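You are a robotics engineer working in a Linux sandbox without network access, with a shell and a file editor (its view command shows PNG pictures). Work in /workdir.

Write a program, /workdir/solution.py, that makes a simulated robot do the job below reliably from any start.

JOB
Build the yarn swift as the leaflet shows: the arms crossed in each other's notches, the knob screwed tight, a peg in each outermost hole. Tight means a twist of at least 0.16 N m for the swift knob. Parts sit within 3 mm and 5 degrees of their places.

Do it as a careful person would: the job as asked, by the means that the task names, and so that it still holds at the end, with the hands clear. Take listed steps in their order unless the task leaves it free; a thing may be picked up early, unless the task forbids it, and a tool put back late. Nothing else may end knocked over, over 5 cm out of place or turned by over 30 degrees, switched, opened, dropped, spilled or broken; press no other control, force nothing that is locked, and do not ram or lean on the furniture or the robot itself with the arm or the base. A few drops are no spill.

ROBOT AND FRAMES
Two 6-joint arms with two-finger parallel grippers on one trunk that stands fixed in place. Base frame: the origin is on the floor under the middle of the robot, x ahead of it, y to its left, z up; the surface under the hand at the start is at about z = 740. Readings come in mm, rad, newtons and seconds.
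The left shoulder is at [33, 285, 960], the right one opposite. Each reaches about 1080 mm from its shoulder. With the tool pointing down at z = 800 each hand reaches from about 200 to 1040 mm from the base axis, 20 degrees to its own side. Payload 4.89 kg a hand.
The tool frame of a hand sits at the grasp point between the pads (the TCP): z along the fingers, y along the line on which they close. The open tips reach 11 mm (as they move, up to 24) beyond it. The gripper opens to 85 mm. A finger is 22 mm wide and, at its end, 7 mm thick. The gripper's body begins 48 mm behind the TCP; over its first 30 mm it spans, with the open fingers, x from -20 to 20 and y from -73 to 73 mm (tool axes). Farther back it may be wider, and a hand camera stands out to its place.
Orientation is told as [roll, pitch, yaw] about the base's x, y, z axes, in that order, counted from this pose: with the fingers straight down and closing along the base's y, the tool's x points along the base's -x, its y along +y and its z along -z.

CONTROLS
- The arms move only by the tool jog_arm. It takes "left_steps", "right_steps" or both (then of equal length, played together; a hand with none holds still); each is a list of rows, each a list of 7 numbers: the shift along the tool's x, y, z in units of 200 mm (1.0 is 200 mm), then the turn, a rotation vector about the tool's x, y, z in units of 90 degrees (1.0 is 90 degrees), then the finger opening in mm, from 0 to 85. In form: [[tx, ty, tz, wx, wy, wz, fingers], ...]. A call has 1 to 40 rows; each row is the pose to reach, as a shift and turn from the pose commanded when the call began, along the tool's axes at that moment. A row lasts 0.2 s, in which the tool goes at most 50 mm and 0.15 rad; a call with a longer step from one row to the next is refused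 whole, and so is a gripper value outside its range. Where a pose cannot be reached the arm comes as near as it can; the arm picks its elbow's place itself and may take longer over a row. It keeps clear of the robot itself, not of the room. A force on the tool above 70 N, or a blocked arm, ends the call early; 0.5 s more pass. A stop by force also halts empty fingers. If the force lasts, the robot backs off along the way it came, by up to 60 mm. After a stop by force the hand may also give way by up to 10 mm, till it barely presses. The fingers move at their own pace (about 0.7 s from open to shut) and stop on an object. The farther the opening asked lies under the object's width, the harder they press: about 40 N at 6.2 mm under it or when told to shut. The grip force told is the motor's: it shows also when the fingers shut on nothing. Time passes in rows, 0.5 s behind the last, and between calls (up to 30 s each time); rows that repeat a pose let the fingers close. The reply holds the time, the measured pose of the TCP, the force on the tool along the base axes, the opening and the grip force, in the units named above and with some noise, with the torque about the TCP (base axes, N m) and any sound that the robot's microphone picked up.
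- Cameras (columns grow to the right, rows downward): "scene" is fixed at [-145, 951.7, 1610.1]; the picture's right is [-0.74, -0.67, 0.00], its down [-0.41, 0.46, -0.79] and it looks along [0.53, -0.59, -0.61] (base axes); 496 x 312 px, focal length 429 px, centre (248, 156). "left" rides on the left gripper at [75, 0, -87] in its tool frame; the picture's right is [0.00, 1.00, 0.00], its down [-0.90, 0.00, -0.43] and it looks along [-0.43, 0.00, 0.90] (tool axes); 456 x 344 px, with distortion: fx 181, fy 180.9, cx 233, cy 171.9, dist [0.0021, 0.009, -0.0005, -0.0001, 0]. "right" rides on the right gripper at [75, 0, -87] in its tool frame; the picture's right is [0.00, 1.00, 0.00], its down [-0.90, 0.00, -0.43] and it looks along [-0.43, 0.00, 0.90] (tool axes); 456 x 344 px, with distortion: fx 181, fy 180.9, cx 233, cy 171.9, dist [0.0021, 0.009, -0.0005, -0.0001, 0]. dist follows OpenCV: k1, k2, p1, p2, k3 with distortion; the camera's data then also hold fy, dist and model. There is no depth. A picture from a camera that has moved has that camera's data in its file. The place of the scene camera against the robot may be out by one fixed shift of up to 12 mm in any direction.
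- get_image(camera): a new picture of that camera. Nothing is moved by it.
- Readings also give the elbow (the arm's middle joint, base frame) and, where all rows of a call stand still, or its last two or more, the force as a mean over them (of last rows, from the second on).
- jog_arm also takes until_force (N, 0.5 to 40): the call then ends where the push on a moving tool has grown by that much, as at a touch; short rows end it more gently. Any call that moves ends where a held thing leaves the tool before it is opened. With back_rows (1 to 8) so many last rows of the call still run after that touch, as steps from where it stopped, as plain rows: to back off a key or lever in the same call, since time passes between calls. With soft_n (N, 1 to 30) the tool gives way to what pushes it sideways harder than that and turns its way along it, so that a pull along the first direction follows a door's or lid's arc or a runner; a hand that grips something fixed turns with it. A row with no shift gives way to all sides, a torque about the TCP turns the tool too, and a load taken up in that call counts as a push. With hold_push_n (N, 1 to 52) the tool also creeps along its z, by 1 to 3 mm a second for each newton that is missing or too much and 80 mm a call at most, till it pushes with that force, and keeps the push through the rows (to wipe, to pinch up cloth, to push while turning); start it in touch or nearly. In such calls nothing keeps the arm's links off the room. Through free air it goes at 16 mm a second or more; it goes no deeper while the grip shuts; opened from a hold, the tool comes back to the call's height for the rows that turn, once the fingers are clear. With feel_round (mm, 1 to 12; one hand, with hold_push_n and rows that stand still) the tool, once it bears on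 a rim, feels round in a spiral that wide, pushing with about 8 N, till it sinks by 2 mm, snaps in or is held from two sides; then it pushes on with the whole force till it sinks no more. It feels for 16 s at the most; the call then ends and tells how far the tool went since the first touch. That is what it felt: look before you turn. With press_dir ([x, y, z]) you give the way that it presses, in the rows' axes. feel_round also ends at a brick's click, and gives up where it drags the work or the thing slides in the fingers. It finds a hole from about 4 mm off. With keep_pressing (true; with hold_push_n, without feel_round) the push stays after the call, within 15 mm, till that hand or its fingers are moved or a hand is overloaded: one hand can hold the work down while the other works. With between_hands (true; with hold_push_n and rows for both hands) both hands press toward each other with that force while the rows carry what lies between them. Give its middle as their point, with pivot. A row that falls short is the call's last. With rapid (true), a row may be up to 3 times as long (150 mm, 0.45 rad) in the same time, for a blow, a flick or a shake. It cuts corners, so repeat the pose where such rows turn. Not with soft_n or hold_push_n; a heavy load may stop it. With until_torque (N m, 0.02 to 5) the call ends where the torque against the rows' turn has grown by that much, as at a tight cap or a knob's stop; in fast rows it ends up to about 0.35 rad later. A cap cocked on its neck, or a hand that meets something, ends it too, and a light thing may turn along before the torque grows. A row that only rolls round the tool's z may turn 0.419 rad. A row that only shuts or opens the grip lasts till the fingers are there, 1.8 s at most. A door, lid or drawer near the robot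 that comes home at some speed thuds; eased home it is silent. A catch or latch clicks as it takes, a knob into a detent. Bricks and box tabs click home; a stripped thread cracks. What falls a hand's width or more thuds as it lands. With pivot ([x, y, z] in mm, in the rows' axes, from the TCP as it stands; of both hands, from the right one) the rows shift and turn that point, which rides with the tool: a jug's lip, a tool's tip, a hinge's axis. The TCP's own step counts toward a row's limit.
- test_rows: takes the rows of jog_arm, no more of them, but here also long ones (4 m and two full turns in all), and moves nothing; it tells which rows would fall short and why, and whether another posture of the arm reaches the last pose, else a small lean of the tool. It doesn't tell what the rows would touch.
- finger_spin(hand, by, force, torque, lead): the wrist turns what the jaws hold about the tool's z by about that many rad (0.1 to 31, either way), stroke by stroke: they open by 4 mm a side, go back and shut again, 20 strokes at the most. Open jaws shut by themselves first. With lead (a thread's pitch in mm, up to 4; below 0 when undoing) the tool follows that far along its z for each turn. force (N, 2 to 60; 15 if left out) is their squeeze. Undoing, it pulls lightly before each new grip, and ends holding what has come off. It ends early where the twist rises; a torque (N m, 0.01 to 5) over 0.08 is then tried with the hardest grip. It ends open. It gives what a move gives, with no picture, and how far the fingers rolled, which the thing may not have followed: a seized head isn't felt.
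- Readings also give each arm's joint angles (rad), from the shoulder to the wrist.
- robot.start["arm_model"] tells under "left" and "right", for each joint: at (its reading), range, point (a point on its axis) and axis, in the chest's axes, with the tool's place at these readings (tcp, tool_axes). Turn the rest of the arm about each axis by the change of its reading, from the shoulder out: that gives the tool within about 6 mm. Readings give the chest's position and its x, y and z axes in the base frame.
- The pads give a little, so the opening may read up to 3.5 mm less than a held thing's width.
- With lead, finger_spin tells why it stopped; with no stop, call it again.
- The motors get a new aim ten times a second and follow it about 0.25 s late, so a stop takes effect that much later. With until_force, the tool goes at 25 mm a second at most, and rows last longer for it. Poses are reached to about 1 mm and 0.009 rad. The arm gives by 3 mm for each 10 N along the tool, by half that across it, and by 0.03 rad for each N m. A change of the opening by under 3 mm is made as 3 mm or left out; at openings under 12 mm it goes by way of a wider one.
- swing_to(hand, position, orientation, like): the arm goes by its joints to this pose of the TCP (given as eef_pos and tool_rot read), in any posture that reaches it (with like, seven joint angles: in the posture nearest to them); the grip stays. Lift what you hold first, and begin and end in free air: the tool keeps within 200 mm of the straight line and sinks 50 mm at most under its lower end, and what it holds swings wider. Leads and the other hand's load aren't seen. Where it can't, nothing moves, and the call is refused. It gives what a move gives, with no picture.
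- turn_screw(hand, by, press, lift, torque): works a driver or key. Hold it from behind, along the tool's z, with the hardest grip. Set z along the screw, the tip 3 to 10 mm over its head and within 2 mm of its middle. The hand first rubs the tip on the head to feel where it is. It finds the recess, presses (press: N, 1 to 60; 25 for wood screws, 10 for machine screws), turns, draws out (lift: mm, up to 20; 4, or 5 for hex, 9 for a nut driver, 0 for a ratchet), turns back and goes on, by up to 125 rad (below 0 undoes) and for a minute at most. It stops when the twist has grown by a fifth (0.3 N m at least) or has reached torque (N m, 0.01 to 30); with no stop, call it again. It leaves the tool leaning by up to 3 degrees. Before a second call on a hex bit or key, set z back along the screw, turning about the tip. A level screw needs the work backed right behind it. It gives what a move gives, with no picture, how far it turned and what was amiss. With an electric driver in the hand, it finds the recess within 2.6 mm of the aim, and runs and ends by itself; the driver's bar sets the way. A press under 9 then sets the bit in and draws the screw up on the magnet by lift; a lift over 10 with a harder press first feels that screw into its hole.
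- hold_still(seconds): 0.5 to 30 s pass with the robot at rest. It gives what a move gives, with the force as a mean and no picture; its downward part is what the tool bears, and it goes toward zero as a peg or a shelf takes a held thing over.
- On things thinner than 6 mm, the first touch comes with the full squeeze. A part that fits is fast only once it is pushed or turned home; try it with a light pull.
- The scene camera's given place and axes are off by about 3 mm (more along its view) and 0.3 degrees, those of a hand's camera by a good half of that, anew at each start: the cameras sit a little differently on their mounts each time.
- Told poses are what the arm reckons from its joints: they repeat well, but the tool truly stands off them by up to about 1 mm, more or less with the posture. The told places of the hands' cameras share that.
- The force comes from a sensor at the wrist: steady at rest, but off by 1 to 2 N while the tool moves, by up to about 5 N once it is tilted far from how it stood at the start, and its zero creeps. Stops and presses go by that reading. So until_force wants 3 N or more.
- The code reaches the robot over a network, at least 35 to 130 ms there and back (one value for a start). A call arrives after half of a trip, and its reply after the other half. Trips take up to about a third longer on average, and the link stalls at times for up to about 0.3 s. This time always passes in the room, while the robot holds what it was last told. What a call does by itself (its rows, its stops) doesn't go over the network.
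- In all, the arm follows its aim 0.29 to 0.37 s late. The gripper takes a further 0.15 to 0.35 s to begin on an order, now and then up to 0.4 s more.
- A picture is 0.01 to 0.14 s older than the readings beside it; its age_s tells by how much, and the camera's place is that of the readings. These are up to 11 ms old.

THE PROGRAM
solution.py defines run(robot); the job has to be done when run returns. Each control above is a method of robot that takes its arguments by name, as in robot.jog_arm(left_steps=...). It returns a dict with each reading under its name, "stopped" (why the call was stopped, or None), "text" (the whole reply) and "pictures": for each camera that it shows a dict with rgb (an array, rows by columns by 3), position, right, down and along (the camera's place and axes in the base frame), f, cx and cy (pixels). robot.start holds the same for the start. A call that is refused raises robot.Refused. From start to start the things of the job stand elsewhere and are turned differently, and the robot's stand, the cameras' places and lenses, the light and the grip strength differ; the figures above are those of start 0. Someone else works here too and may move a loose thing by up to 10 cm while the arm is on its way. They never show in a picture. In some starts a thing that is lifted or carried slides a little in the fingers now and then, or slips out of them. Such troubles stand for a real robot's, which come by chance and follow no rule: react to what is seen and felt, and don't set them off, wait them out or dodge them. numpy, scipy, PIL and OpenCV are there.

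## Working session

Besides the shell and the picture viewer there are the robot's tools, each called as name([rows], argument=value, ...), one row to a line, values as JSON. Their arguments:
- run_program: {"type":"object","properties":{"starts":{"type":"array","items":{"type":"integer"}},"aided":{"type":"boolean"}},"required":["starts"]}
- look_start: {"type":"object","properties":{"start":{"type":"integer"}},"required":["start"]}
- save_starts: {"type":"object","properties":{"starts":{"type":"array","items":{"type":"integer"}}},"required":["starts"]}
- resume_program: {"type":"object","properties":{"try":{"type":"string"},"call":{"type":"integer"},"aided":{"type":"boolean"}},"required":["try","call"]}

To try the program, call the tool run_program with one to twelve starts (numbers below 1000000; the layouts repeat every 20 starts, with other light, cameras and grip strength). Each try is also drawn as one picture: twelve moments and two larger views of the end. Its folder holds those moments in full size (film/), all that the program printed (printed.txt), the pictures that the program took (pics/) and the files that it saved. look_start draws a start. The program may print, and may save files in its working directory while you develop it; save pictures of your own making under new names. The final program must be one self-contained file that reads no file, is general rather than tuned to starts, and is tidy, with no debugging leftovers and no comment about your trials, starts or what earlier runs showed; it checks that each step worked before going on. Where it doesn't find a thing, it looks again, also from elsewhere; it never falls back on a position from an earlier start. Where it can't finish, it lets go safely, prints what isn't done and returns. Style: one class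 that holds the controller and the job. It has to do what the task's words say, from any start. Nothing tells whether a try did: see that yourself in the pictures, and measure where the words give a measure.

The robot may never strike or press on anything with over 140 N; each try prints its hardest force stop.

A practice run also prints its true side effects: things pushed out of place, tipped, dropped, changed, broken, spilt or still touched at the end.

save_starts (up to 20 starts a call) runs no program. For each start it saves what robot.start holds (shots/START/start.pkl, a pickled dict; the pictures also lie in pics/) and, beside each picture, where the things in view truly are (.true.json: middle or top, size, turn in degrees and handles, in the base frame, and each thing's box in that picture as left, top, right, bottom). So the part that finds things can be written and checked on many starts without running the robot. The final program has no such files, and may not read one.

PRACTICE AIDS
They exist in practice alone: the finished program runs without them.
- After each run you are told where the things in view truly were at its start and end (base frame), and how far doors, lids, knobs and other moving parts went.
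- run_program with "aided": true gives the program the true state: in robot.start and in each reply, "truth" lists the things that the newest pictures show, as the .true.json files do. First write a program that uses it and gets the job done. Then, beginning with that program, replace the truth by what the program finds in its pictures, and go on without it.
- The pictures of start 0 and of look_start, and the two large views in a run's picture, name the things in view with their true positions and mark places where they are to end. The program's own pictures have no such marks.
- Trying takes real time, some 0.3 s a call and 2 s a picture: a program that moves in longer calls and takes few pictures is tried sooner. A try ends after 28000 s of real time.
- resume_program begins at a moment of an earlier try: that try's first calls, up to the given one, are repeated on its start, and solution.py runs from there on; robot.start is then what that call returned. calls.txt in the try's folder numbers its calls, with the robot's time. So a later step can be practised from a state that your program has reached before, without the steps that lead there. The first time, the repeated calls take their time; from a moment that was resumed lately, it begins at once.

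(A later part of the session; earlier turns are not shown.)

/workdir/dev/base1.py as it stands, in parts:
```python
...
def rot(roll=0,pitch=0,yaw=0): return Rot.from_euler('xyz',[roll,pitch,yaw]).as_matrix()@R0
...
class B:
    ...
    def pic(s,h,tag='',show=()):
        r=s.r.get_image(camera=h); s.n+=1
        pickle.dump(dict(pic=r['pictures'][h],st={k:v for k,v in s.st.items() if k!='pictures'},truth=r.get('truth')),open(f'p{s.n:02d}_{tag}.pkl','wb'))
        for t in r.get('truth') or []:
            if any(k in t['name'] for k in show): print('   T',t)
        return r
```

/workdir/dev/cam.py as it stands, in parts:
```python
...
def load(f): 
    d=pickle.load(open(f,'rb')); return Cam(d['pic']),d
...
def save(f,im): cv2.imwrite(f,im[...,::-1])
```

View /workdir/dev/m1.png

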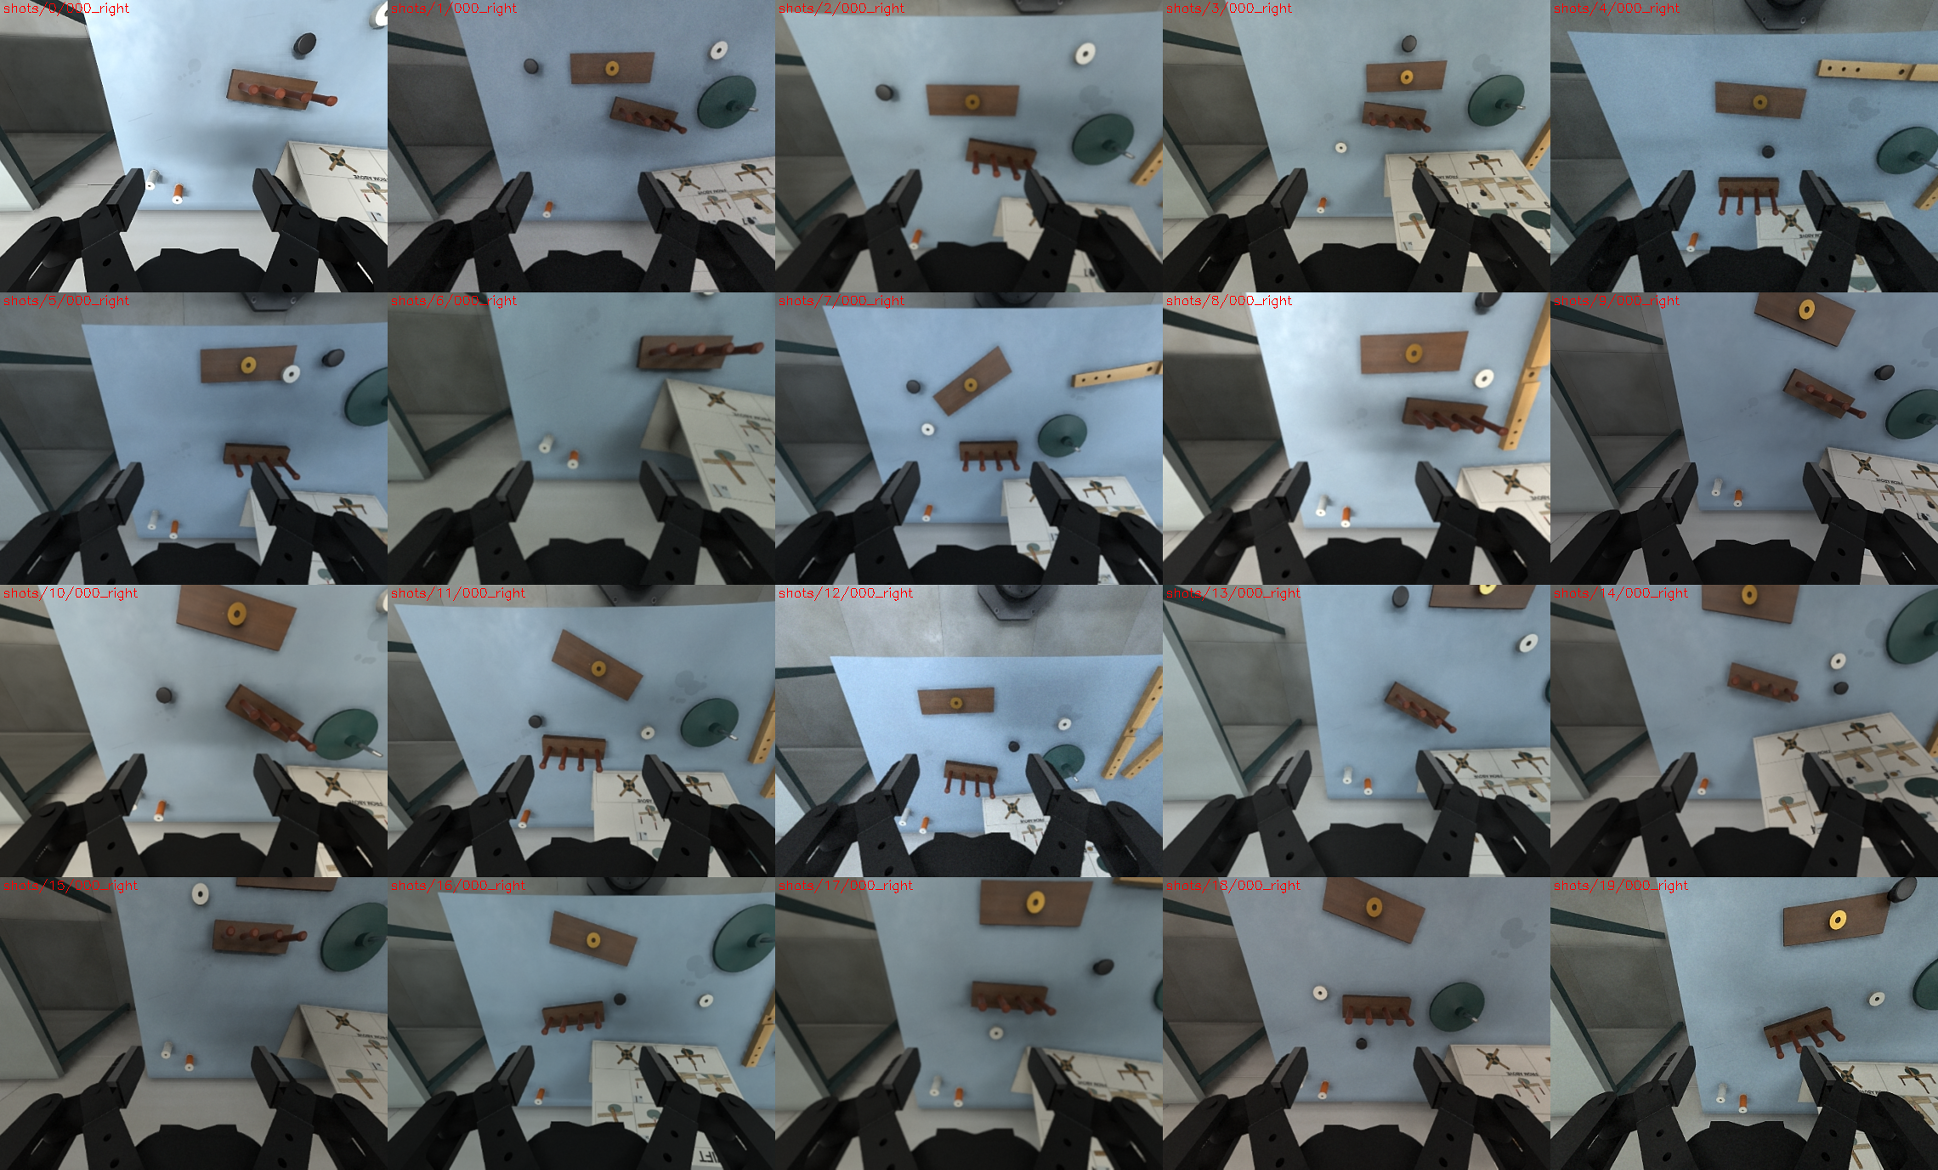

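```bash
cd /workdir; cat > dev/e6.py <<'E'
def run(robot):
    b=B(robot)
    for x in (430,640):
        steps={}
        for h,y in(('left',250),('right',-280)):
            p0,Ra=b.cmd[h]; p=np.array([x,y,1100.]); d=Ra.T@(p-p0); w=Rot.from_matrix(Ra.T@rot()).as_rotvec(); n=8
            rows=[[*map(float,d*k/n/200),*map(float,w*k/n/(np.pi/2)),85] for k in range(1,n+1)]
            steps[h+'_steps']=rows+[rows[-1]]; b.cmd[h]=(p,rot())
        b.st=robot.jog_arm(**steps)
        b.pic('left','sv'); b.pic('right','sv')
E
cat dev/base1.py dev/e6.py > solution.py
```

```text
(no output)
```

run_program(starts=[0,2,5,6,7,8,12,15,18,19], aided=true)

```text
start 0: the program ran to its end; ended at 5 s after 6 calls; force stops 0; side effects: none; picture: runs/008_start0/film.png
truly, at the start (base frame, mm): 
truly, at the end (base frame, mm):

start 2: the program ran to its end; ended at 5 s after 6 calls; force stops 0; side effects: none; picture: runs/008_start2/film.png
truly, at the start (base frame, mm): 
truly, at the end (base frame, mm):

start 5: the program ran to its end; ended at 5 s after 6 calls; force stops 0; side effects: none; picture: runs/008_start5/film.png
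truly, at the start (base frame, mm): swift foot middle [578.0, 30.0, 786.0], turned -164.0 degrees; bearing bush middle [520.0, -204.0, 754.0], turned -54.0 degrees; swift arm middle [675.0, 221.0, 749.0], turned -175.0 degrees; swift arm middle [672.0, 313.0, 749.0], turned 8.0 degrees; brass washer middle [501.0, -303.0, 758.0], turned -88.0 degrees; yarn peg middle [742.0, -180.0, 799.0], turned -93.0 degrees; yarn peg middle [739.0, -225.0, 799.0], turned -93.0 degrees; yarn peg middle [737.0, -270.0, 799.0], turned -93.0 degrees; yarn peg middle [734.0, -315.0, 799.0], turned -93.0 degrees; swift knob middle [489.0, -123.0, 754.0], turned 84.0 degrees; fittings board middle [501.0, -303.0, 748.0], turned -88.0 degrees; yarn peg block middle [738.0, -247.0, 751.0], turned -93.0 degrees
truly, at the end (base frame, mm): swift foot middle [578.0, 30.0, 786.0], turned -164.0 degrees; bearing bush middle [520.0, -204.0, 754.0], turned -54.0 degrees; swift arm middle [675.0, 221.0, 749.0], turned -175.0 degrees; swift arm middle [672.0, 313.0, 749.0], turned 8.0 degrees; brass washer middle [501.0, -303.0, 758.0], turned -88.0 degrees; yarn peg middle [742.0, -180.0, 799.0], turned -93.0 degrees; yarn peg middle [739.0, -225.0, 799.0], turned -93.0 degrees; yarn peg middle [737.0, -270.0, 799.0], turned -93.0 degrees; yarn peg middle [734.0, -315.0, 799.0], turned -93.0 degrees; swift knob middle [489.0, -123.0, 754.0], turned 84.0 degrees; yarn peg block middle [738.0, -247.0, 751.0], turned -93.0 degrees; fittings board middle [501.0, -303.0, 748.0], turned -88.0 degrees

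start 6: the program ran to its end; ended at 6 s after 6 calls; force stops 0; side effects: none; picture: runs/008_start6/film.png
truly, at the start (base frame, mm): 
truly, at the end (base frame, mm):

start 7: the program ran to its end; ended at 6 s after 6 calls; force stops 0; side effects: none; picture: runs/008_start7/film.png
truly, at the start (base frame, mm): 
truly, at the end (base frame, mm):

start 8: the program ran to its end; ended at 5 s after 6 calls; force stops 0; side effects: none; picture: runs/008_start8/film.png
truly, at the start (base frame, mm): swift foot middle [448.0, 167.0, 786.0], turned 143.0 degrees; bearing bush middle [486.0, -137.0, 746.0], turned 99.0 degrees; swift arm middle [480.0, -40.0, 749.0], turned 7.0 degrees; swift arm middle [473.0, 382.0, 749.0], turned 1.0 degrees; brass washer middle [438.0, -297.0, 758.0], turned -89.0 degrees; yarn peg middle [571.0, -141.0, 799.0], turned -96.0 degrees; yarn peg middle [566.0, -186.0, 799.0], turned -96.0 degrees; yarn peg middle [562.0, -231.0, 799.0], turned -96.0 degrees; yarn peg middle [557.0, -276.0, 799.0], turned -96.0 degrees; swift knob middle [354.0, -183.0, 754.0], turned -59.0 degrees; fittings board middle [438.0, -297.0, 748.0], turned -89.0 degrees; leaflet middle [804.0, 104.0, 873.0], turned -85.0 degrees; yarn peg block middle [564.0, -208.0, 751.0], turned -96.0 degrees; cotton reel middle [846.0, -520.0, 768.0], turned -90.0 degrees; cotton reel middle [896.0, -450.0, 768.0], turned -90.0 degrees
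truly, at the end (base frame, mm): swift foot middle [448.0, 167.0, 786.0], turned 143.0 degrees; bearing bush middle [486.0, -137.0, 746.0], turned 99.0 degrees; swift arm middle [480.0, -40.0, 749.0], turned 7.0 degrees; swift arm middle [473.0, 382.0, 749.0], turned 1.0 degrees; brass washer middle [438.0, -297.0, 758.0], turned -89.0 degrees; yarn peg middle [571.0, -141.0, 799.0], turned -96.0 degrees; yarn peg middle [566.0, -186.0, 799.0], turned -96.0 degrees; yarn peg middle [562.0, -231.0, 799.0], turned -96.0 degrees; yarn peg middle [557.0, -276.0, 799.0], turned -96.0 degrees; swift knob middle [354.0, -183.0, 754.0], turned -59.0 degrees; leaflet middle [804.0, 104.0, 873.0], turned -85.0 degrees; yarn peg block middle [564.0, -208.0, 751.0], turned -96.0 degrees; fittings board middle [438.0, -297.0, 748.0], turned -89.0 degrees

start 12: the program ran to its end; ended at 5 s after 6 calls; force stops 0; side effects: none; picture: runs/008_start12/film.png
truly, at the start (base frame, mm): swift foot middle [753.0, 52.0, 786.0], turned -142.0 degrees; bearing bush middle [608.0, 21.0, 746.0], turned -54.0 degrees; swift arm middle [632.0, 227.0, 749.0], turned -2.0 degrees; swift arm middle [641.0, 349.0, 749.0], turned -22.0 degrees; brass washer middle [539.0, -297.0, 758.0], turned -88.0 degrees; yarn peg middle [800.0, -194.0, 799.0], turned -100.0 degrees; yarn peg middle [792.0, -238.0, 799.0], turned -100.0 degrees; yarn peg middle [784.0, -282.0, 799.0], turned -100.0 degrees; yarn peg middle [776.0, -327.0, 799.0], turned -100.0 degrees; swift knob middle [679.0, -124.0, 754.0], turned -133.0 degrees; fittings board middle [539.0, -297.0, 748.0], turned -88.0 degrees; yarn peg block middle [788.0, -260.0, 751.0], turned -100.0 degrees
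truly, at the end (base frame, mm): swift foot middle [753.0, 52.0, 786.0], turned -142.0 degrees; bearing bush middle [608.0, 21.0, 746.0], turned -54.0 degrees; swift arm middle [632.0, 227.0, 749.0], turned -2.0 degrees; swift arm middle [641.0, 349.0, 749.0], turned -22.0 degrees; brass washer middle [539.0, -297.0, 758.0], turned -88.0 degrees; yarn peg middle [800.0, -194.0, 799.0], turned -100.0 degrees; yarn peg middle [792.0, -238.0, 799.0], turned -100.0 degrees; yarn peg middle [784.0, -282.0, 799.0], turned -100.0 degrees; yarn peg middle [776.0, -327.0, 799.0], turned -100.0 degrees; swift knob middle [679.0, -124.0, 754.0], turned -133.0 degrees; fittings board middle [539.0, -297.0, 748.0], turned -88.0 degrees; yarn peg block middle [788.0, -260.0, 751.0], turned -100.0 degrees

start 15: the program ran to its end; ended at 5 s after 6 calls; force stops 0; side effects: none; picture: runs/008_start15/film.png
truly, at the start (base frame, mm): swift foot middle [489.0, -93.0, 786.0], turned 175.0 degrees; bearing bush middle [399.0, -468.0, 746.0], turned 85.0 degrees; swift arm middle [441.0, 198.0, 749.0], turned 1.0 degrees; swift arm middle [489.0, 293.0, 749.0], turned -5.0 degrees; brass washer middle [354.0, -284.0, 758.0], turned -93.0 degrees; yarn peg middle [486.0, -278.0, 799.0], turned -93.0 degrees; yarn peg middle [483.0, -323.0, 799.0], turned -93.0 degrees; yarn peg middle [480.0, -368.0, 799.0], turned -93.0 degrees; yarn peg middle [478.0, -413.0, 799.0], turned -93.0 degrees; swift knob middle [291.0, -35.0, 754.0], turned -52.0 degrees; leaflet middle [771.0, 21.0, 873.0], turned -97.0 degrees; yarn peg block middle [482.0, -346.0, 751.0], turned -93.0 degrees; cotton reel middle [796.0, -570.0, 768.0], turned -90.0 degrees; cotton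 reel middle [846.0, -500.0, 768.0], turned -90.0 degrees
truly, at the end (base frame, mm): swift foot middle [489.0, -93.0, 786.0], turned 175.0 degrees; bearing bush middle [399.0, -468.0, 746.0], turned 85.0 degrees; swift arm middle [441.0, 198.0, 749.0], turned 1.0 degrees; swift arm middle [489.0, 293.0, 749.0], turned -5.0 degrees; brass washer middle [354.0, -284.0, 758.0], turned -93.0 degrees; yarn peg middle [486.0, -278.0, 799.0], turned -93.0 degrees; yarn peg middle [483.0, -323.0, 799.0], turned -93.0 degrees; yarn peg middle [480.0, -368.0, 799.0], turned -93.0 degrees; yarn peg middle [478.0, -413.0, 799.0], turned -93.0 degrees; swift knob middle [291.0, -35.0, 754.0], turned -52.0 degrees; leaflet middle [771.0, 21.0, 873.0], turned -97.0 degrees; yarn peg block middle [482.0, -346.0, 751.0], turned -93.0 degrees; cotton reel middle [846.0, -500.0, 768.0], turned -90.0 degrees

start 18: the program ran to its end; ended at 5 s after 6 calls; force stops 0; side effects: none; picture: runs/008_start18/film.png
truly, at the start (base frame, mm): 
truly, at the end (base frame, mm):

start 19: the program ran to its end; ended at 5 s after 6 calls; force stops 0; side effects: none; picture: runs/008_start19/film.png
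truly, at the start (base frame, mm): 
truly, at the end (base frame, mm):
```

```bash
cd /workdir; ls runs
```

```text
001_start0
003_start4
004_start4
005_start4
006_start4
007_start4
008_start0
008_start12
008_start15
008_start18
008_start19
008_start2
008_start5
008_start6
008_start7
008_start8
```

run_program(starts=[1,3,4,9,10,11,13,14,16,17], aided=true)

```text
start 1: the program ran to its end; ended at 6 s after 6 calls; force stops 0; side effects: none; picture: runs/009_start1/film.png
truly, at the start (base frame, mm): swift foot middle [564.0, 131.0, 786.0], turned -5.0 degrees; bearing bush middle [437.0, 61.0, 746.0], turned 120.0 degrees; swift arm middle [534.0, 371.0, 749.0], turned 3.0 degrees; swift arm middle [604.0, 472.0, 749.0], turned 2.0 degrees; brass washer middle [474.0, -194.0, 758.0], turned -89.0 degrees; yarn peg middle [608.0, -30.0, 799.0], turned -103.0 degrees; yarn peg middle [597.0, -74.0, 799.0], turned -103.0 degrees; yarn peg middle [587.0, -118.0, 799.0], turned -103.0 degrees; yarn peg middle [577.0, -162.0, 799.0], turned -103.0 degrees; swift knob middle [470.0, -395.0, 754.0], turned 39.0 degrees; fittings board middle [474.0, -194.0, 748.0], turned -89.0 degrees; yarn peg block middle [592.0, -96.0, 751.0], turned -103.0 degrees
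truly, at the end (base frame, mm): swift foot middle [564.0, 131.0, 786.0], turned -5.0 degrees; bearing bush middle [437.0, 61.0, 746.0], turned 120.0 degrees; swift arm middle [534.0, 371.0, 749.0], turned 3.0 degrees; swift arm middle [604.0, 472.0, 749.0], turned 2.0 degrees; brass washer middle [474.0, -194.0, 758.0], turned -89.0 degrees; yarn peg middle [608.0, -30.0, 799.0], turned -103.0 degrees; yarn peg middle [597.0, -74.0, 799.0], turned -103.0 degrees; yarn peg middle [587.0, -118.0, 799.0], turned -103.0 degrees; yarn peg middle [577.0, -162.0, 799.0], turned -103.0 degrees; swift knob middle [470.0, -395.0, 754.0], turned 39.0 degrees; leaflet middle [858.0, 175.0, 873.0], turned -81.0 degrees; yarn peg block middle [592.0, -96.0, 751.0], turned -103.0 degrees; fittings board middle [474.0, -194.0, 748.0], turned -89.0 degrees

start 3: the program ran to its end; ended at 6 s after 6 calls; force stops 0; side effects: none; picture: runs/009_start3/film.png
truly, at the start (base frame, mm): swift foot middle [620.0, 185.0, 786.0], turned 114.0 degrees; bearing bush middle [763.0, -267.0, 746.0], turned 144.0 degrees; swift arm middle [665.0, 380.0, 749.0], turned -3.0 degrees; swift arm middle [588.0, 502.0, 749.0], turned 3.0 degrees; brass washer middle [552.0, -82.0, 758.0], turned -88.0 degrees; yarn peg middle [667.0, -39.0, 799.0], turned -98.0 degrees; yarn peg middle [661.0, -84.0, 799.0], turned -98.0 degrees; yarn peg middle [655.0, -128.0, 799.0], turned -98.0 degrees; yarn peg middle [649.0, -173.0, 799.0], turned -98.0 degrees; swift knob middle [479.0, -86.0, 754.0], turned 176.0 degrees; yarn peg block middle [658.0, -106.0, 751.0], turned -98.0 degrees; fittings board middle [552.0, -82.0, 748.0], turned -88.0 degrees; leaflet middle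 [878.0, 94.0, 873.0], turned -88.0 degrees
truly, at the end (base frame, mm): swift foot middle [620.0, 185.0, 786.0], turned 114.0 degrees; bearing bush middle [763.0, -267.0, 746.0], turned 144.0 degrees; swift arm middle [665.0, 380.0, 749.0], turned -3.0 degrees; swift arm middle [588.0, 502.0, 749.0], turned 3.0 degrees; brass washer middle [552.0, -82.0, 758.0], turned -88.0 degrees; yarn peg middle [667.0, -39.0, 799.0], turned -98.0 degrees; yarn peg middle [661.0, -84.0, 799.0], turned -98.0 degrees; yarn peg middle [655.0, -128.0, 799.0], turned -98.0 degrees; yarn peg middle [649.0, -173.0, 799.0], turned -98.0 degrees; swift knob middle [479.0, -86.0, 754.0], turned 176.0 degrees; yarn peg block middle [658.0, -106.0, 751.0], turned -98.0 degrees; leaflet middle [878.0, 94.0, 873.0], turned -88.0 degrees; fittings board middle [552.0, -82.0, 748.0], turned -88.0 degrees

start 4: the program ran to its end; ended at 6 s after 6 calls; force stops 0; side effects: none; picture: runs/009_start4/film.png
truly, at the start (base frame, mm): swift foot middle [645.0, 231.0, 786.0], turned 169.0 degrees; bearing bush middle [750.0, 13.0, 746.0], turned -160.0 degrees; swift arm middle [448.0, 131.0, 749.0], turned 87.0 degrees; swift arm middle [668.0, 381.0, 749.0], turned -7.0 degrees; brass washer middle [507.0, -173.0, 758.0], turned -94.0 degrees; yarn peg middle [764.0, -132.0, 799.0], turned -90.0 degrees; yarn peg middle [763.0, -177.0, 799.0], turned -90.0 degrees; yarn peg middle [763.0, -222.0, 799.0], turned -90.0 degrees; yarn peg middle [763.0, -267.0, 799.0], turned -90.0 degrees; swift knob middle [636.0, -148.0, 754.0], turned 127.0 degrees; fittings board middle [507.0, -173.0, 748.0], turned -94.0 degrees; yarn peg block middle [763.0, -200.0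, 751.0], turned -90.0 degrees; leaflet middle [935.0, 38.0, 873.0], turned -86.0 degrees
truly, at the end (base frame, mm): swift foot middle [645.0, 231.0, 786.0], turned 169.0 degrees; bearing bush middle [750.0, 13.0, 746.0], turned -160.0 degrees; swift arm middle [448.0, 131.0, 749.0], turned 87.0 degrees; swift arm middle [668.0, 381.0, 749.0], turned -7.0 degrees; brass washer middle [507.0, -173.0, 758.0], turned -94.0 degrees; yarn peg middle [764.0, -132.0, 799.0], turned -90.0 degrees; yarn peg middle [763.0, -177.0, 799.0], turned -90.0 degrees; yarn peg middle [763.0, -222.0, 799.0], turned -90.0 degrees; yarn peg middle [763.0, -267.0, 799.0], turned -90.0 degrees; swift knob middle [636.0, -148.0, 754.0], turned 127.0 degrees; yarn peg block middle [763.0, -200.0, 751.0], turned -90.0 degrees; fittings board middle [507.0, -173.0, 748.0], turned -94.0 degrees

start 9: the program ran to its end; ended at 5 s after 6 calls; force stops 0; side effects: none; picture: runs/009_start9/film.png
truly, at the start (base frame, mm): swift foot middle [654.0, 8.0, 786.0], turned -178.0 degrees; bearing bush middle [521.0, 69.0, 746.0], turned 97.0 degrees; swift arm middle [526.0, 185.0, 749.0], turned 172.0 degrees; swift arm middle [670.0, 291.0, 749.0], turned 3.0 degrees; brass washer middle [417.0, -341.0, 758.0], turned -108.0 degrees; yarn peg middle [620.0, -216.0, 799.0], turned -114.0 degrees; yarn peg middle [602.0, -257.0, 799.0], turned -114.0 degrees; yarn peg middle [583.0, -298.0, 799.0], turned -114.0 degrees; yarn peg middle [565.0, -339.0, 799.0], turned -114.0 degrees; swift knob middle [540.0, -130.0, 754.0], turned -112.0 degrees; yarn peg block middle [593.0, -277.0, 751.0], turned -114.0 degrees; fittings board middle [417.0, -341.0, 748.0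], turned -108.0 degrees; cotton reel middle [896.0, -570.0, 768.0], turned -90.0 degrees
truly, at the end (base frame, mm): swift foot middle [654.0, 8.0, 786.0], turned -178.0 degrees; bearing bush middle [521.0, 69.0, 746.0], turned 97.0 degrees; swift arm middle [526.0, 185.0, 749.0], turned 172.0 degrees; swift arm middle [670.0, 291.0, 749.0], turned 3.0 degrees; brass washer middle [417.0, -341.0, 758.0], turned -108.0 degrees; yarn peg middle [620.0, -216.0, 799.0], turned -114.0 degrees; yarn peg middle [602.0, -257.0, 799.0], turned -114.0 degrees; yarn peg middle [583.0, -298.0, 799.0], turned -114.0 degrees; yarn peg middle [565.0, -339.0, 799.0], turned -114.0 degrees; swift knob middle [540.0, -130.0, 754.0], turned -112.0 degrees; yarn peg block middle [593.0, -277.0, 751.0], turned -114.0 degrees; fittings board middle [417.0, -341.0, 748.0], turned -108.0 degrees; leaflet middle [885.0, -25.0, 873.0], turned -100.0 degrees

start 10: the program ran to its end; ended at 5 s after 6 calls; force stops 0; side effects: none; picture: runs/009_start10/film.png
truly, at the start (base frame, mm): swift foot middle [747.0, 137.0, 786.0], turned -88.0 degrees; bearing bush middle [478.0, 104.0, 746.0], turned -58.0 degrees; swift arm middle [618.0, 373.0, 749.0], turned 4.0 degrees; swift arm middle [608.0, 510.0, 749.0], turned -20.0 degrees; brass washer middle [495.0, -163.0, 758.0], turned -103.0 degrees; yarn peg middle [720.0, -17.0, 799.0], turned -119.0 degrees; yarn peg middle [698.0, -56.0, 799.0], turned -119.0 degrees; yarn peg middle [675.0, -95.0, 799.0], turned -119.0 degrees; yarn peg middle [653.0, -134.0, 799.0], turned -119.0 degrees; swift knob middle [638.0, -306.0, 754.0], turned -2.0 degrees; yarn peg block middle [687.0, -76.0, 751.0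], turned -119.0 degrees; fittings board middle [495.0, -163.0, 748.0], turned -103.0 degrees; cotton reel middle [946.0, -420.0, 768.0], turned -90.0 degrees; cotton reel middle [996.0, -350.0, 768.0], turned -90.0 degrees
truly, at the end (base frame, mm): swift foot middle [747.0, 137.0, 786.0], turned -88.0 degrees; bearing bush middle [478.0, 104.0, 746.0], turned -58.0 degrees; swift arm middle [618.0, 373.0, 749.0], turned 4.0 degrees; swift arm middle [608.0, 510.0, 749.0], turned -20.0 degrees; brass washer middle [495.0, -163.0, 758.0], turned -103.0 degrees; yarn peg middle [720.0, -17.0, 799.0], turned -119.0 degrees; yarn peg middle [698.0, -56.0, 799.0], turned -119.0 degrees; yarn peg middle [675.0, -95.0, 799.0], turned -119.0 degrees; yarn peg middle [653.0, -134.0, 799.0], turned -119.0 degrees; swift knob middle [638.0, -306.0, 754.0], turned -2.0 degrees; fittings board middle [495.0, -163.0, 748.0], turned -103.0 degrees; yarn peg block middle [687.0, -76.0, 751.0], turned -119.0 degrees; leaflet middle [949.0, 222.0, 873.0], turned -93.0 degrees

start 11: the program ran to its end; ended at 5 s after 6 calls; force stops 0; side effects: none; picture: runs/009_start11/film.png
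truly, at the start (base frame, mm): swift foot middle [638.0, 60.0, 786.0], turned 160.0 degrees; bearing bush middle [662.0, -104.0, 746.0], turned 173.0 degrees; swift arm middle [583.0, 212.0, 749.0], turned -172.0 degrees; swift arm middle [725.0, 323.0, 749.0], turned 5.0 degrees; brass washer middle [492.0, -247.0, 758.0], turned -117.0 degrees; yarn peg middle [712.0, -245.0, 799.0], turned -95.0 degrees; yarn peg middle [708.0, -290.0, 799.0], turned -95.0 degrees; yarn peg middle [704.0, -335.0, 799.0], turned -95.0 degrees; yarn peg middle [701.0, -380.0, 799.0], turned -95.0 degrees; swift knob middle [621.0, -410.0, 754.0], turned 70.0 degrees; fittings board middle [492.0, -247.0, 748.0], turned -117.0 degrees; yarn peg block middle [706.0, -313.0, 751.0], turned -95.0 degrees
truly, at the end (base frame, mm): swift foot middle [638.0, 60.0, 786.0], turned 160.0 degrees; bearing bush middle [662.0, -104.0, 746.0], turned 173.0 degrees; swift arm middle [583.0, 212.0, 749.0], turned -172.0 degrees; swift arm middle [725.0, 323.0, 749.0], turned 5.0 degrees; brass washer middle [492.0, -247.0, 758.0], turned -117.0 degrees; yarn peg middle [712.0, -245.0, 799.0], turned -95.0 degrees; yarn peg middle [708.0, -290.0, 799.0], turned -95.0 degrees; yarn peg middle [704.0, -335.0, 799.0], turned -95.0 degrees; yarn peg middle [701.0, -380.0, 799.0], turned -95.0 degrees; swift knob middle [621.0, -410.0, 754.0], turned 70.0 degrees; yarn peg block middle [706.0, -313.0, 751.0], turned -95.0 degrees; fittings board middle [492.0, -247.0, 748.0], turned -117.0 degrees; leaflet middle [900.0, -47.0, 873.0], turned -91.0 degrees

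start 13: the program ran to its end; ended at 6 s after 6 calls; force stops 0; side effects: none; picture: runs/009_start13/film.png
truly, at the start (base frame, mm): swift foot middle [491.0, -3.0, 786.0], turned -74.0 degrees; bearing bush middle [405.0, -177.0, 746.0], turned -39.0 degrees; swift arm middle [458.0, 159.0, 749.0], turned 5.0 degrees; swift arm middle [460.0, 330.0, 749.0], turned 3.0 degrees; brass washer middle [300.0, -316.0, 758.0], turned -92.0 degrees; yarn peg middle [588.0, -355.0, 799.0], turned -117.0 degrees; yarn peg middle [568.0, -395.0, 799.0], turned -117.0 degrees; yarn peg middle [547.0, -435.0, 799.0], turned -117.0 degrees; yarn peg middle [526.0, -475.0, 799.0], turned -117.0 degrees; swift knob middle [318.0, -492.0, 754.0], turned 27.0 degrees; leaflet middle [802.0, -152.0, 873.0], turned -88.0 degrees; yarn peg block middle [557.0, -415.0, 751.0], turned -117.0 degrees; cotton reel middle [796.0, -620.0, 768.0], turned -90.0 degrees
truly, at the end (base frame, mm): swift foot middle [491.0, -3.0, 786.0], turned -74.0 degrees; bearing bush middle [405.0, -177.0, 746.0], turned -39.0 degrees; swift arm middle [458.0, 159.0, 749.0], turned 5.0 degrees; swift arm middle [460.0, 330.0, 749.0], turned 3.0 degrees; brass washer middle [300.0, -316.0, 758.0], turned -92.0 degrees; yarn peg middle [588.0, -355.0, 799.0], turned -117.0 degrees; yarn peg middle [568.0, -395.0, 799.0], turned -117.0 degrees; yarn peg middle [547.0, -435.0, 799.0], turned -117.0 degrees; yarn peg middle [526.0, -475.0, 799.0], turned -117.0 degrees; swift knob middle [318.0, -492.0, 754.0], turned 27.0 degrees; leaflet middle [802.0, -152.0, 873.0], turned -88.0 degrees; yarn peg block middle [557.0, -415.0, 751.0], turned -117.0 degrees

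start 14: the program ran to its end; ended at 5 s after 6 calls; force stops 0; side effects: none; picture: runs/009_start14/film.png
truly, at the start (base frame, mm): swift foot middle [375.0, 70.0, 786.0], turned -121.0 degrees; bearing bush middle [438.0, -110.0, 746.0], turned 179.0 degrees; swift arm middle [550.0, 247.0, 749.0], turned 5.0 degrees; swift arm middle [481.0, 348.0, 749.0], turned -6.0 degrees; brass washer middle [309.0, -337.0, 758.0], turned -97.0 degrees; yarn peg middle [510.0, -237.0, 799.0], turned -105.0 degrees; yarn peg middle [498.0, -280.0, 799.0], turned -105.0 degrees; yarn peg middle [487.0, -324.0, 799.0], turned -105.0 degrees; yarn peg middle [475.0, -368.0, 799.0], turned -105.0 degrees; swift knob middle [504.0, -90.0, 754.0], turned -171.0 degrees; yarn peg block middle [492.0, -302.0, 751.0], turned -105.0 degrees; leaflet middle [715.0, -99.0, 873.0], turned -78.0 degrees; fittings board middle [309.0, -337.0, 748.0], turned -97.0 degrees
truly, at the end (base frame, mm): swift foot middle [375.0, 70.0, 786.0], turned -121.0 degrees; bearing bush middle [438.0, -110.0, 746.0], turned 179.0 degrees; swift arm middle [550.0, 247.0, 749.0], turned 5.0 degrees; swift arm middle [481.0, 348.0, 749.0], turned -6.0 degrees; brass washer middle [309.0, -337.0, 758.0], turned -97.0 degrees; yarn peg middle [510.0, -237.0, 799.0], turned -105.0 degrees; yarn peg middle [498.0, -280.0, 799.0], turned -105.0 degrees; yarn peg middle [487.0, -324.0, 799.0], turned -105.0 degrees; yarn peg middle [475.0, -368.0, 799.0], turned -105.0 degrees; swift knob middle [504.0, -90.0, 754.0], turned -171.0 degrees; leaflet middle [715.0, -99.0, 873.0], turned -78.0 degrees; yarn peg block middle [492.0, -302.0, 751.0], turned -105.0 degrees; cotton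 reel middle [846.0, -500.0, 768.0], turned -90.0 degrees

start 16: the program ran to its end; ended at 5 s after 6 calls; force stops 0; side effects: none; picture: runs/009_start16/film.png
truly, at the start (base frame, mm): swift foot middle [420.0, 168.0, 786.0], turned 106.0 degrees; bearing bush middle [570.0, 122.0, 746.0], turned 21.0 degrees; swift arm middle [628.0, 330.0, 749.0], turned 6.0 degrees; swift arm middle [582.0, 458.0, 749.0], turned -8.0 degrees; brass washer middle [416.0, -208.0, 758.0], turned -105.0 degrees; yarn peg middle [606.0, -195.0, 799.0], turned -83.0 degrees; yarn peg middle [611.0, -240.0, 799.0], turned -83.0 degrees; yarn peg middle [617.0, -284.0, 799.0], turned -83.0 degrees; yarn peg middle [623.0, -329.0, 799.0], turned -83.0 degrees; swift knob middle [563.0, -130.0, 754.0], turned 130.0 degrees; yarn peg block middle [614.0, -262.0, 751.0], turned -83.0 degrees; fittings board middle [416.0, -208.0, 748.0], turned -105.0 degrees; leaflet middle [817.0, 2.0, 873.0], turned -93.0 degrees
truly, at the end (base frame, mm): swift foot middle [420.0, 168.0, 786.0], turned 106.0 degrees; bearing bush middle [570.0, 122.0, 746.0], turned 21.0 degrees; swift arm middle [628.0, 330.0, 749.0], turned 6.0 degrees; swift arm middle [582.0, 458.0, 749.0], turned -8.0 degrees; brass washer middle [416.0, -208.0, 758.0], turned -105.0 degrees; yarn peg middle [606.0, -195.0, 799.0], turned -83.0 degrees; yarn peg middle [611.0, -240.0, 799.0], turned -83.0 degrees; yarn peg middle [617.0, -284.0, 799.0], turned -83.0 degrees; yarn peg middle [623.0, -329.0, 799.0], turned -83.0 degrees; swift knob middle [563.0, -130.0, 754.0], turned 130.0 degrees; yarn peg block middle [614.0, -262.0, 751.0], turned -83.0 degrees; leaflet middle [817.0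, 2.0, 873.0], turned -93.0 degrees; fittings board middle [416.0, -208.0, 748.0], turned -105.0 degrees

start 17: the program ran to its end; ended at 6 s after 6 calls; force stops 0; side effects: none; picture: runs/009_start17/film.png
truly, at the start (base frame, mm): swift foot middle [588.0, 116.0, 786.0], turned -50.0 degrees; bearing bush middle [715.0, -338.0, 746.0], turned -54.0 degrees; swift arm middle [399.0, 42.0, 749.0], turned 84.0 degrees; swift arm middle [605.0, 327.0, 749.0], turned 24.0 degrees; brass washer middle [425.0, -284.0, 758.0], turned -91.0 degrees; yarn peg middle [615.0, -249.0, 799.0], turned -94.0 degrees; yarn peg middle [612.0, -294.0, 799.0], turned -94.0 degrees; yarn peg middle [609.0, -339.0, 799.0], turned -94.0 degrees; yarn peg middle [606.0, -384.0, 799.0], turned -94.0 degrees; swift knob middle [542.0, -112.0, 754.0], turned 36.0 degrees; yarn peg block middle [610.0, -317.0, 751.0], turned -94.0 degrees; fittings board middle [425.0, -284.0, 748.0], turned -91.0 degrees; leaflet middle [888.0, -50.0, 873.0], turned -98.0 degrees; cotton reel middle [896.0, -520.0, 768.0], turned -90.0 degrees
truly, at the end (base frame, mm): swift foot middle [588.0, 116.0, 786.0], turned -50.0 degrees; bearing bush middle [715.0, -338.0, 746.0], turned -54.0 degrees; swift arm middle [399.0, 42.0, 749.0], turned 84.0 degrees; swift arm middle [605.0, 327.0, 749.0], turned 24.0 degrees; brass washer middle [425.0, -284.0, 758.0], turned -91.0 degrees; yarn peg middle [615.0, -249.0, 799.0], turned -94.0 degrees; yarn peg middle [612.0, -294.0, 799.0], turned -94.0 degrees; yarn peg middle [609.0, -339.0, 799.0], turned -94.0 degrees; yarn peg middle [606.0, -384.0, 799.0], turned -94.0 degrees; swift knob middle [542.0, -112.0,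 754.0], turned 36.0 degrees; yarn peg block middle [610.0, -317.0, 751.0], turned -94.0 degrees; fittings board middle [425.0, -284.0, 748.0], turned -91.0 degrees; leaflet middle [888.0, -50.0, 873.0], turned -98.0 degrees
```

```bash
cd /workdir; mkdir -p dev/sv; for d in runs/008_* runs/009_*; do s=${d##*start}; mkdir -p dev/sv/$s; cp $d/p0*.pkl dev/sv/$s/; done
python3 - <<'E'
import sys,glob; sys.path.insert(0,'dev')
from cam import *
rows=[]
for s in (6,7,13,19):
    rows.append(np.hstack([load(f)[0].img for f in sorted(glob.glob(f'dev/sv/{s}/*.pkl'))]))
save('dev/a.png',np.vstack(rows))
E
```

```text
(no output)
```

View /workdir/dev/a.png

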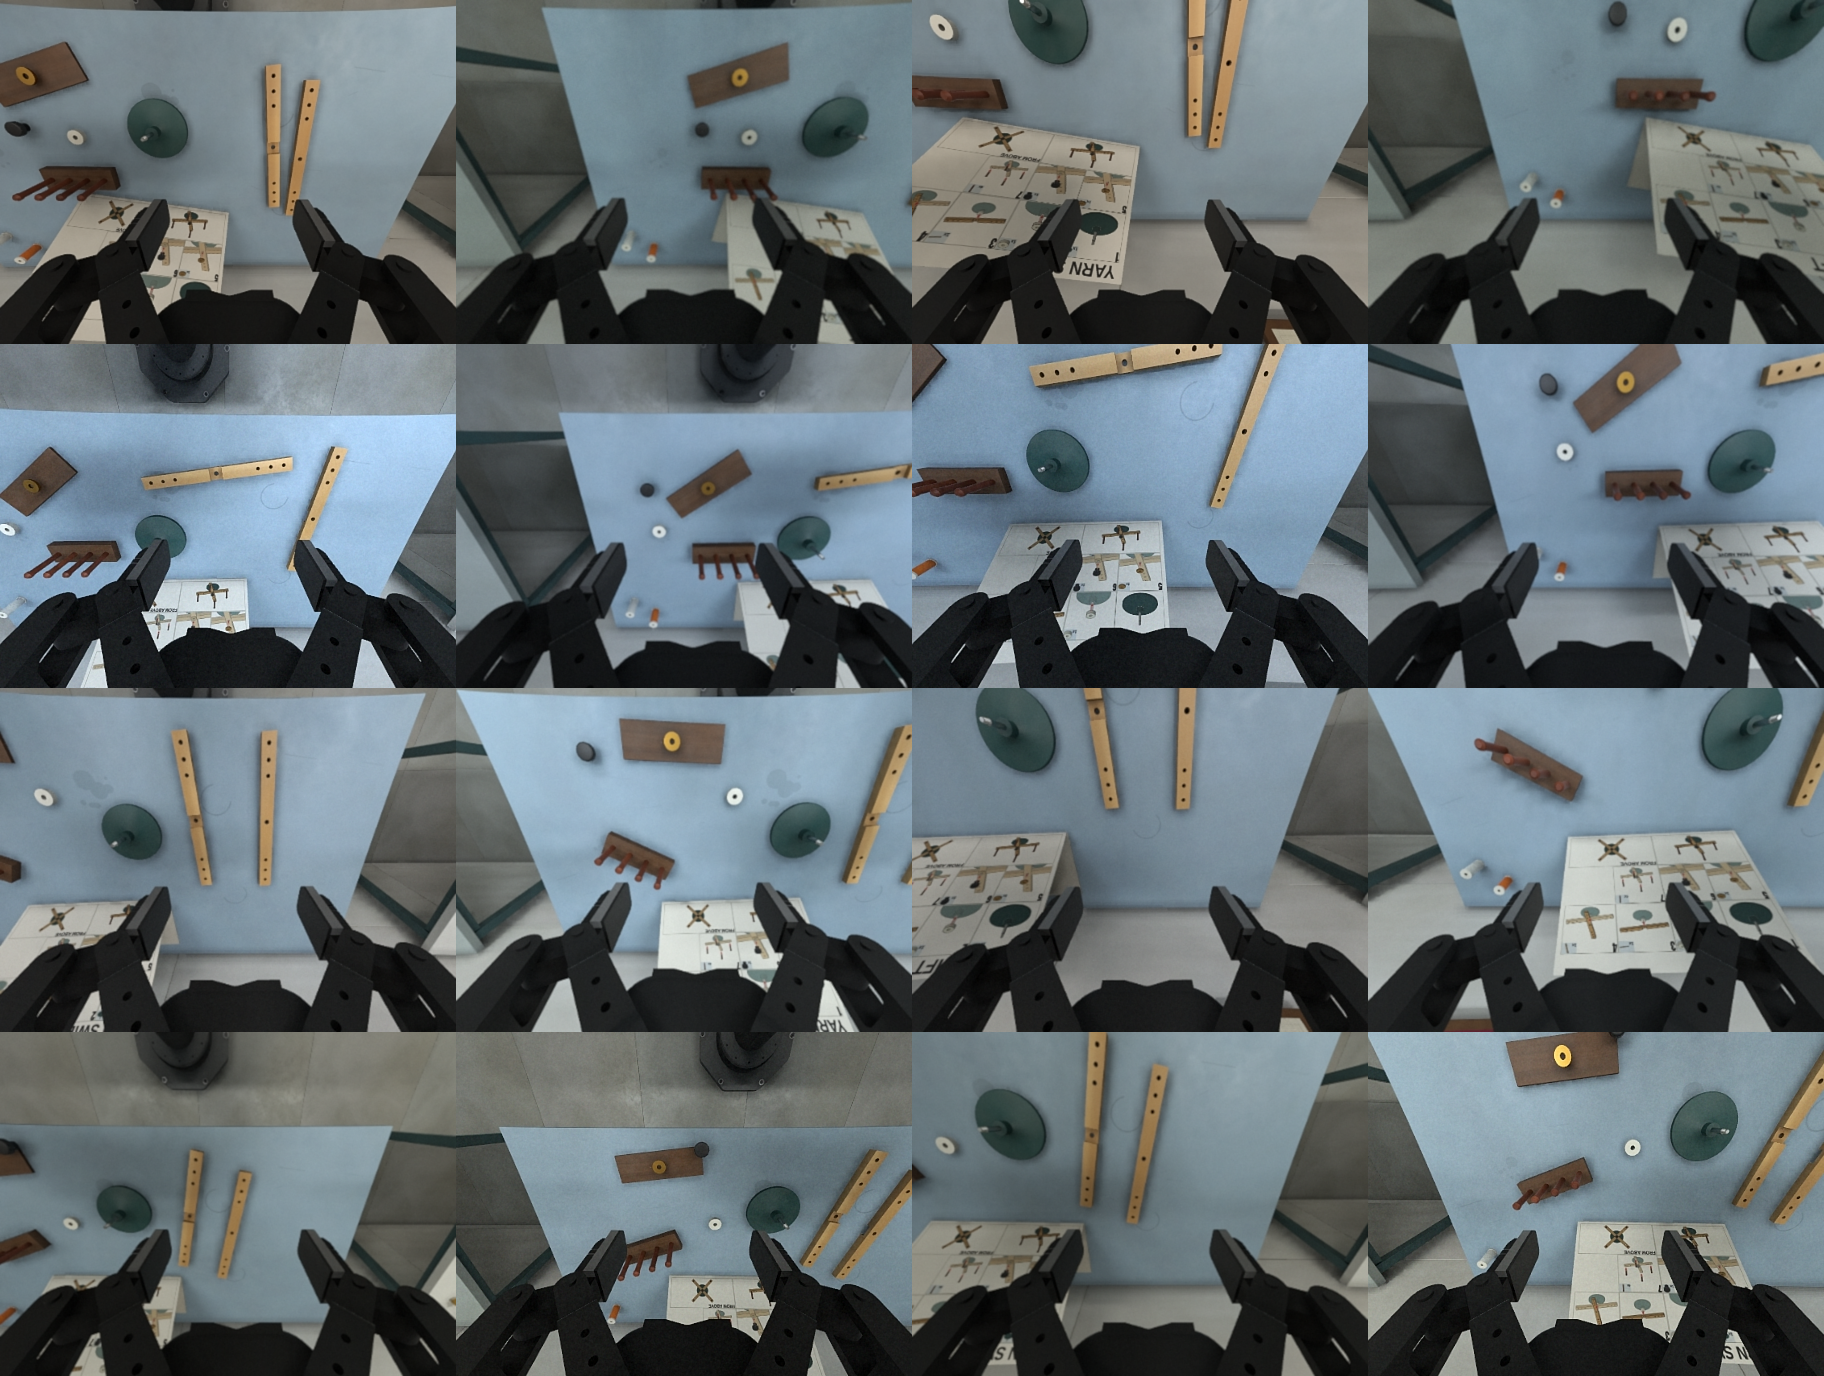

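```bash
cd /workdir
cat > dev/v0.py <<'E'
import cv2
import numpy as np
from types import SimpleNamespace as Record
from scipy.optimize import least_squares
from scipy.spatial.transform import Rotation

TABLE = 740.0
DOWN = np.diag([-1.0, 1.0, -1.0])
def turn(vector): return Rotation.from_rotvec(vector).as_matrix()
def fingertip(opening): return np.sqrt(57.15 ** 2 - (opening / 2 - 6) ** 2) - 32.15
def gripper_boxes(opening):
    half, tip = opening / 2, fingertip(opening)
    boxes = [(-20, 20, -73, 73, -78, -48), (-38, 38, -66, 66, -150, -66), (38, 100, -25, 25, -125, -70), (-65, 65, -65, 65, -400, -150)]
    for side in (-1, 1):
        for x, out, near, far in ((11, 8, 0, 18), (11, 15, 18, 36), (20, 33, 36, 70)):
            boxes.append((-x, x, *sorted((side * half, side * (half + out))), tip - far, tip - near))
    return np.array(boxes, float)
def project(view, points):
    q = (np.asarray(points, float) - view.eye) @ view.axes.T
    z = np.maximum(q[..., 2], 1.0)
    x, y = np.clip(q[..., 0] / z, -2.5, 2.5), np.clip(q[..., 1] / z, -2.5, 2.5)
    k1, k2, p1, p2, k3 = view.dist
    r2 = x * x + y * y
    radial = 1 + r2 * (k1 + r2 * (k2 + r2 * k3))
    u = x * radial + 2 * p1 * x * y + p2 * (r2 + 2 * x * x)
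    v = y * radial + p1 * (r2 + 2 * y * y) + 2 * p2 * x * y
    return np.stack([u * view.lens[0, 0] + view.lens[0, 2], v * view.lens[1, 1] + view.lens[1, 2]], -1)
E
python3 - <<'E'
import sys,glob,pickle; sys.path.insert(0,'dev')
from v0 import *
import itertools
def mk(f):
    d=pickle.load(open(f,'rb')); pic=d['pic']
    v=Record(rgb=pic['rgb'],eye=np.array(pic['position'],float),axes=np.array([pic['right'],pic['down'],pic['along']],float),dist=np.array(pic['dist']),lens=np.array([[pic['f'],0,pic['cx']],[0,pic['fy'],pic['cy']],[0,0,1]]))
    h=min(('left','right'),key=lambda h:np.linalg.norm(v.eye-d['st'][h+'_eef_pos']))
    v.p=np.array(d['st'][h+'_eef_pos']); v.R=Rotation.from_euler('xyz',d['st'][h+'_tool_rot']).as_matrix()@DOWN; v.w=d['st'][h+'_opening']
    return v
ims=[]
for f in ['runs/003_start4/p14_bush.pkl','runs/005_start4/p01_bush.pkl','runs/005_start4/p03_bushover.pkl','runs/007_start4/p04_pegover.pkl']:
    v=mk(f); im=cv2.resize((255*(v.rgb/255.)**.5).astype(np.uint8),None,fx=2,fy=2)
    print(v.R.T@(v.eye-v.p), np.round(v.axes@v.R,4))
    for b in gripper_boxes(v.w)[[0,1,4,5,6,7,8,9]]:
        P=np.array(list(itertools.product(b[:2],b[2:4],np.maximum(b[4:],-100))))@v.R.T+v.p
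        cv2.polylines(im,[cv2.convexHull((project(v,P)*2).astype(np.int32))],True,(255,0,0),1)
    ims.append(im[300:])
cv2.imwrite('dev/a.png',np.vstack([np.hstack(ims[:2]),np.hstack(ims[2:])])[...,::-1])
E
```

```text
[ 75.75299212   0.86070803 -86.90151533] [[-4.000e-04  1.000e+00 -2.200e-03]
 [-9.024e-01 -1.400e-03 -4.310e-01]
 [-4.310e-01  1.900e-03  9.024e-01]]
[ 76.    1.2 -87.1] [[-3.000e-04  1.000e+00 -9.000e-04]
 [-9.021e-01 -6.000e-04 -4.316e-01]
 [-4.316e-01  7.000e-04  9.021e-01]]
[ 76.1   0.9 -87.8] [[-5.000e-04  1.000e+00 -8.000e-04]
 [-9.020e-01 -8.000e-04 -4.318e-01]
 [-4.318e-01  6.000e-04  9.020e-01]]
[ 76.1191938    1.45698931 -87.74967531] [[ 9.000e-04  1.000e+00 -1.000e-03]
 [-9.027e-01  5.000e-04 -4.304e-01]
 [-4.304e-01  1.200e-03  9.027e-01]]
```

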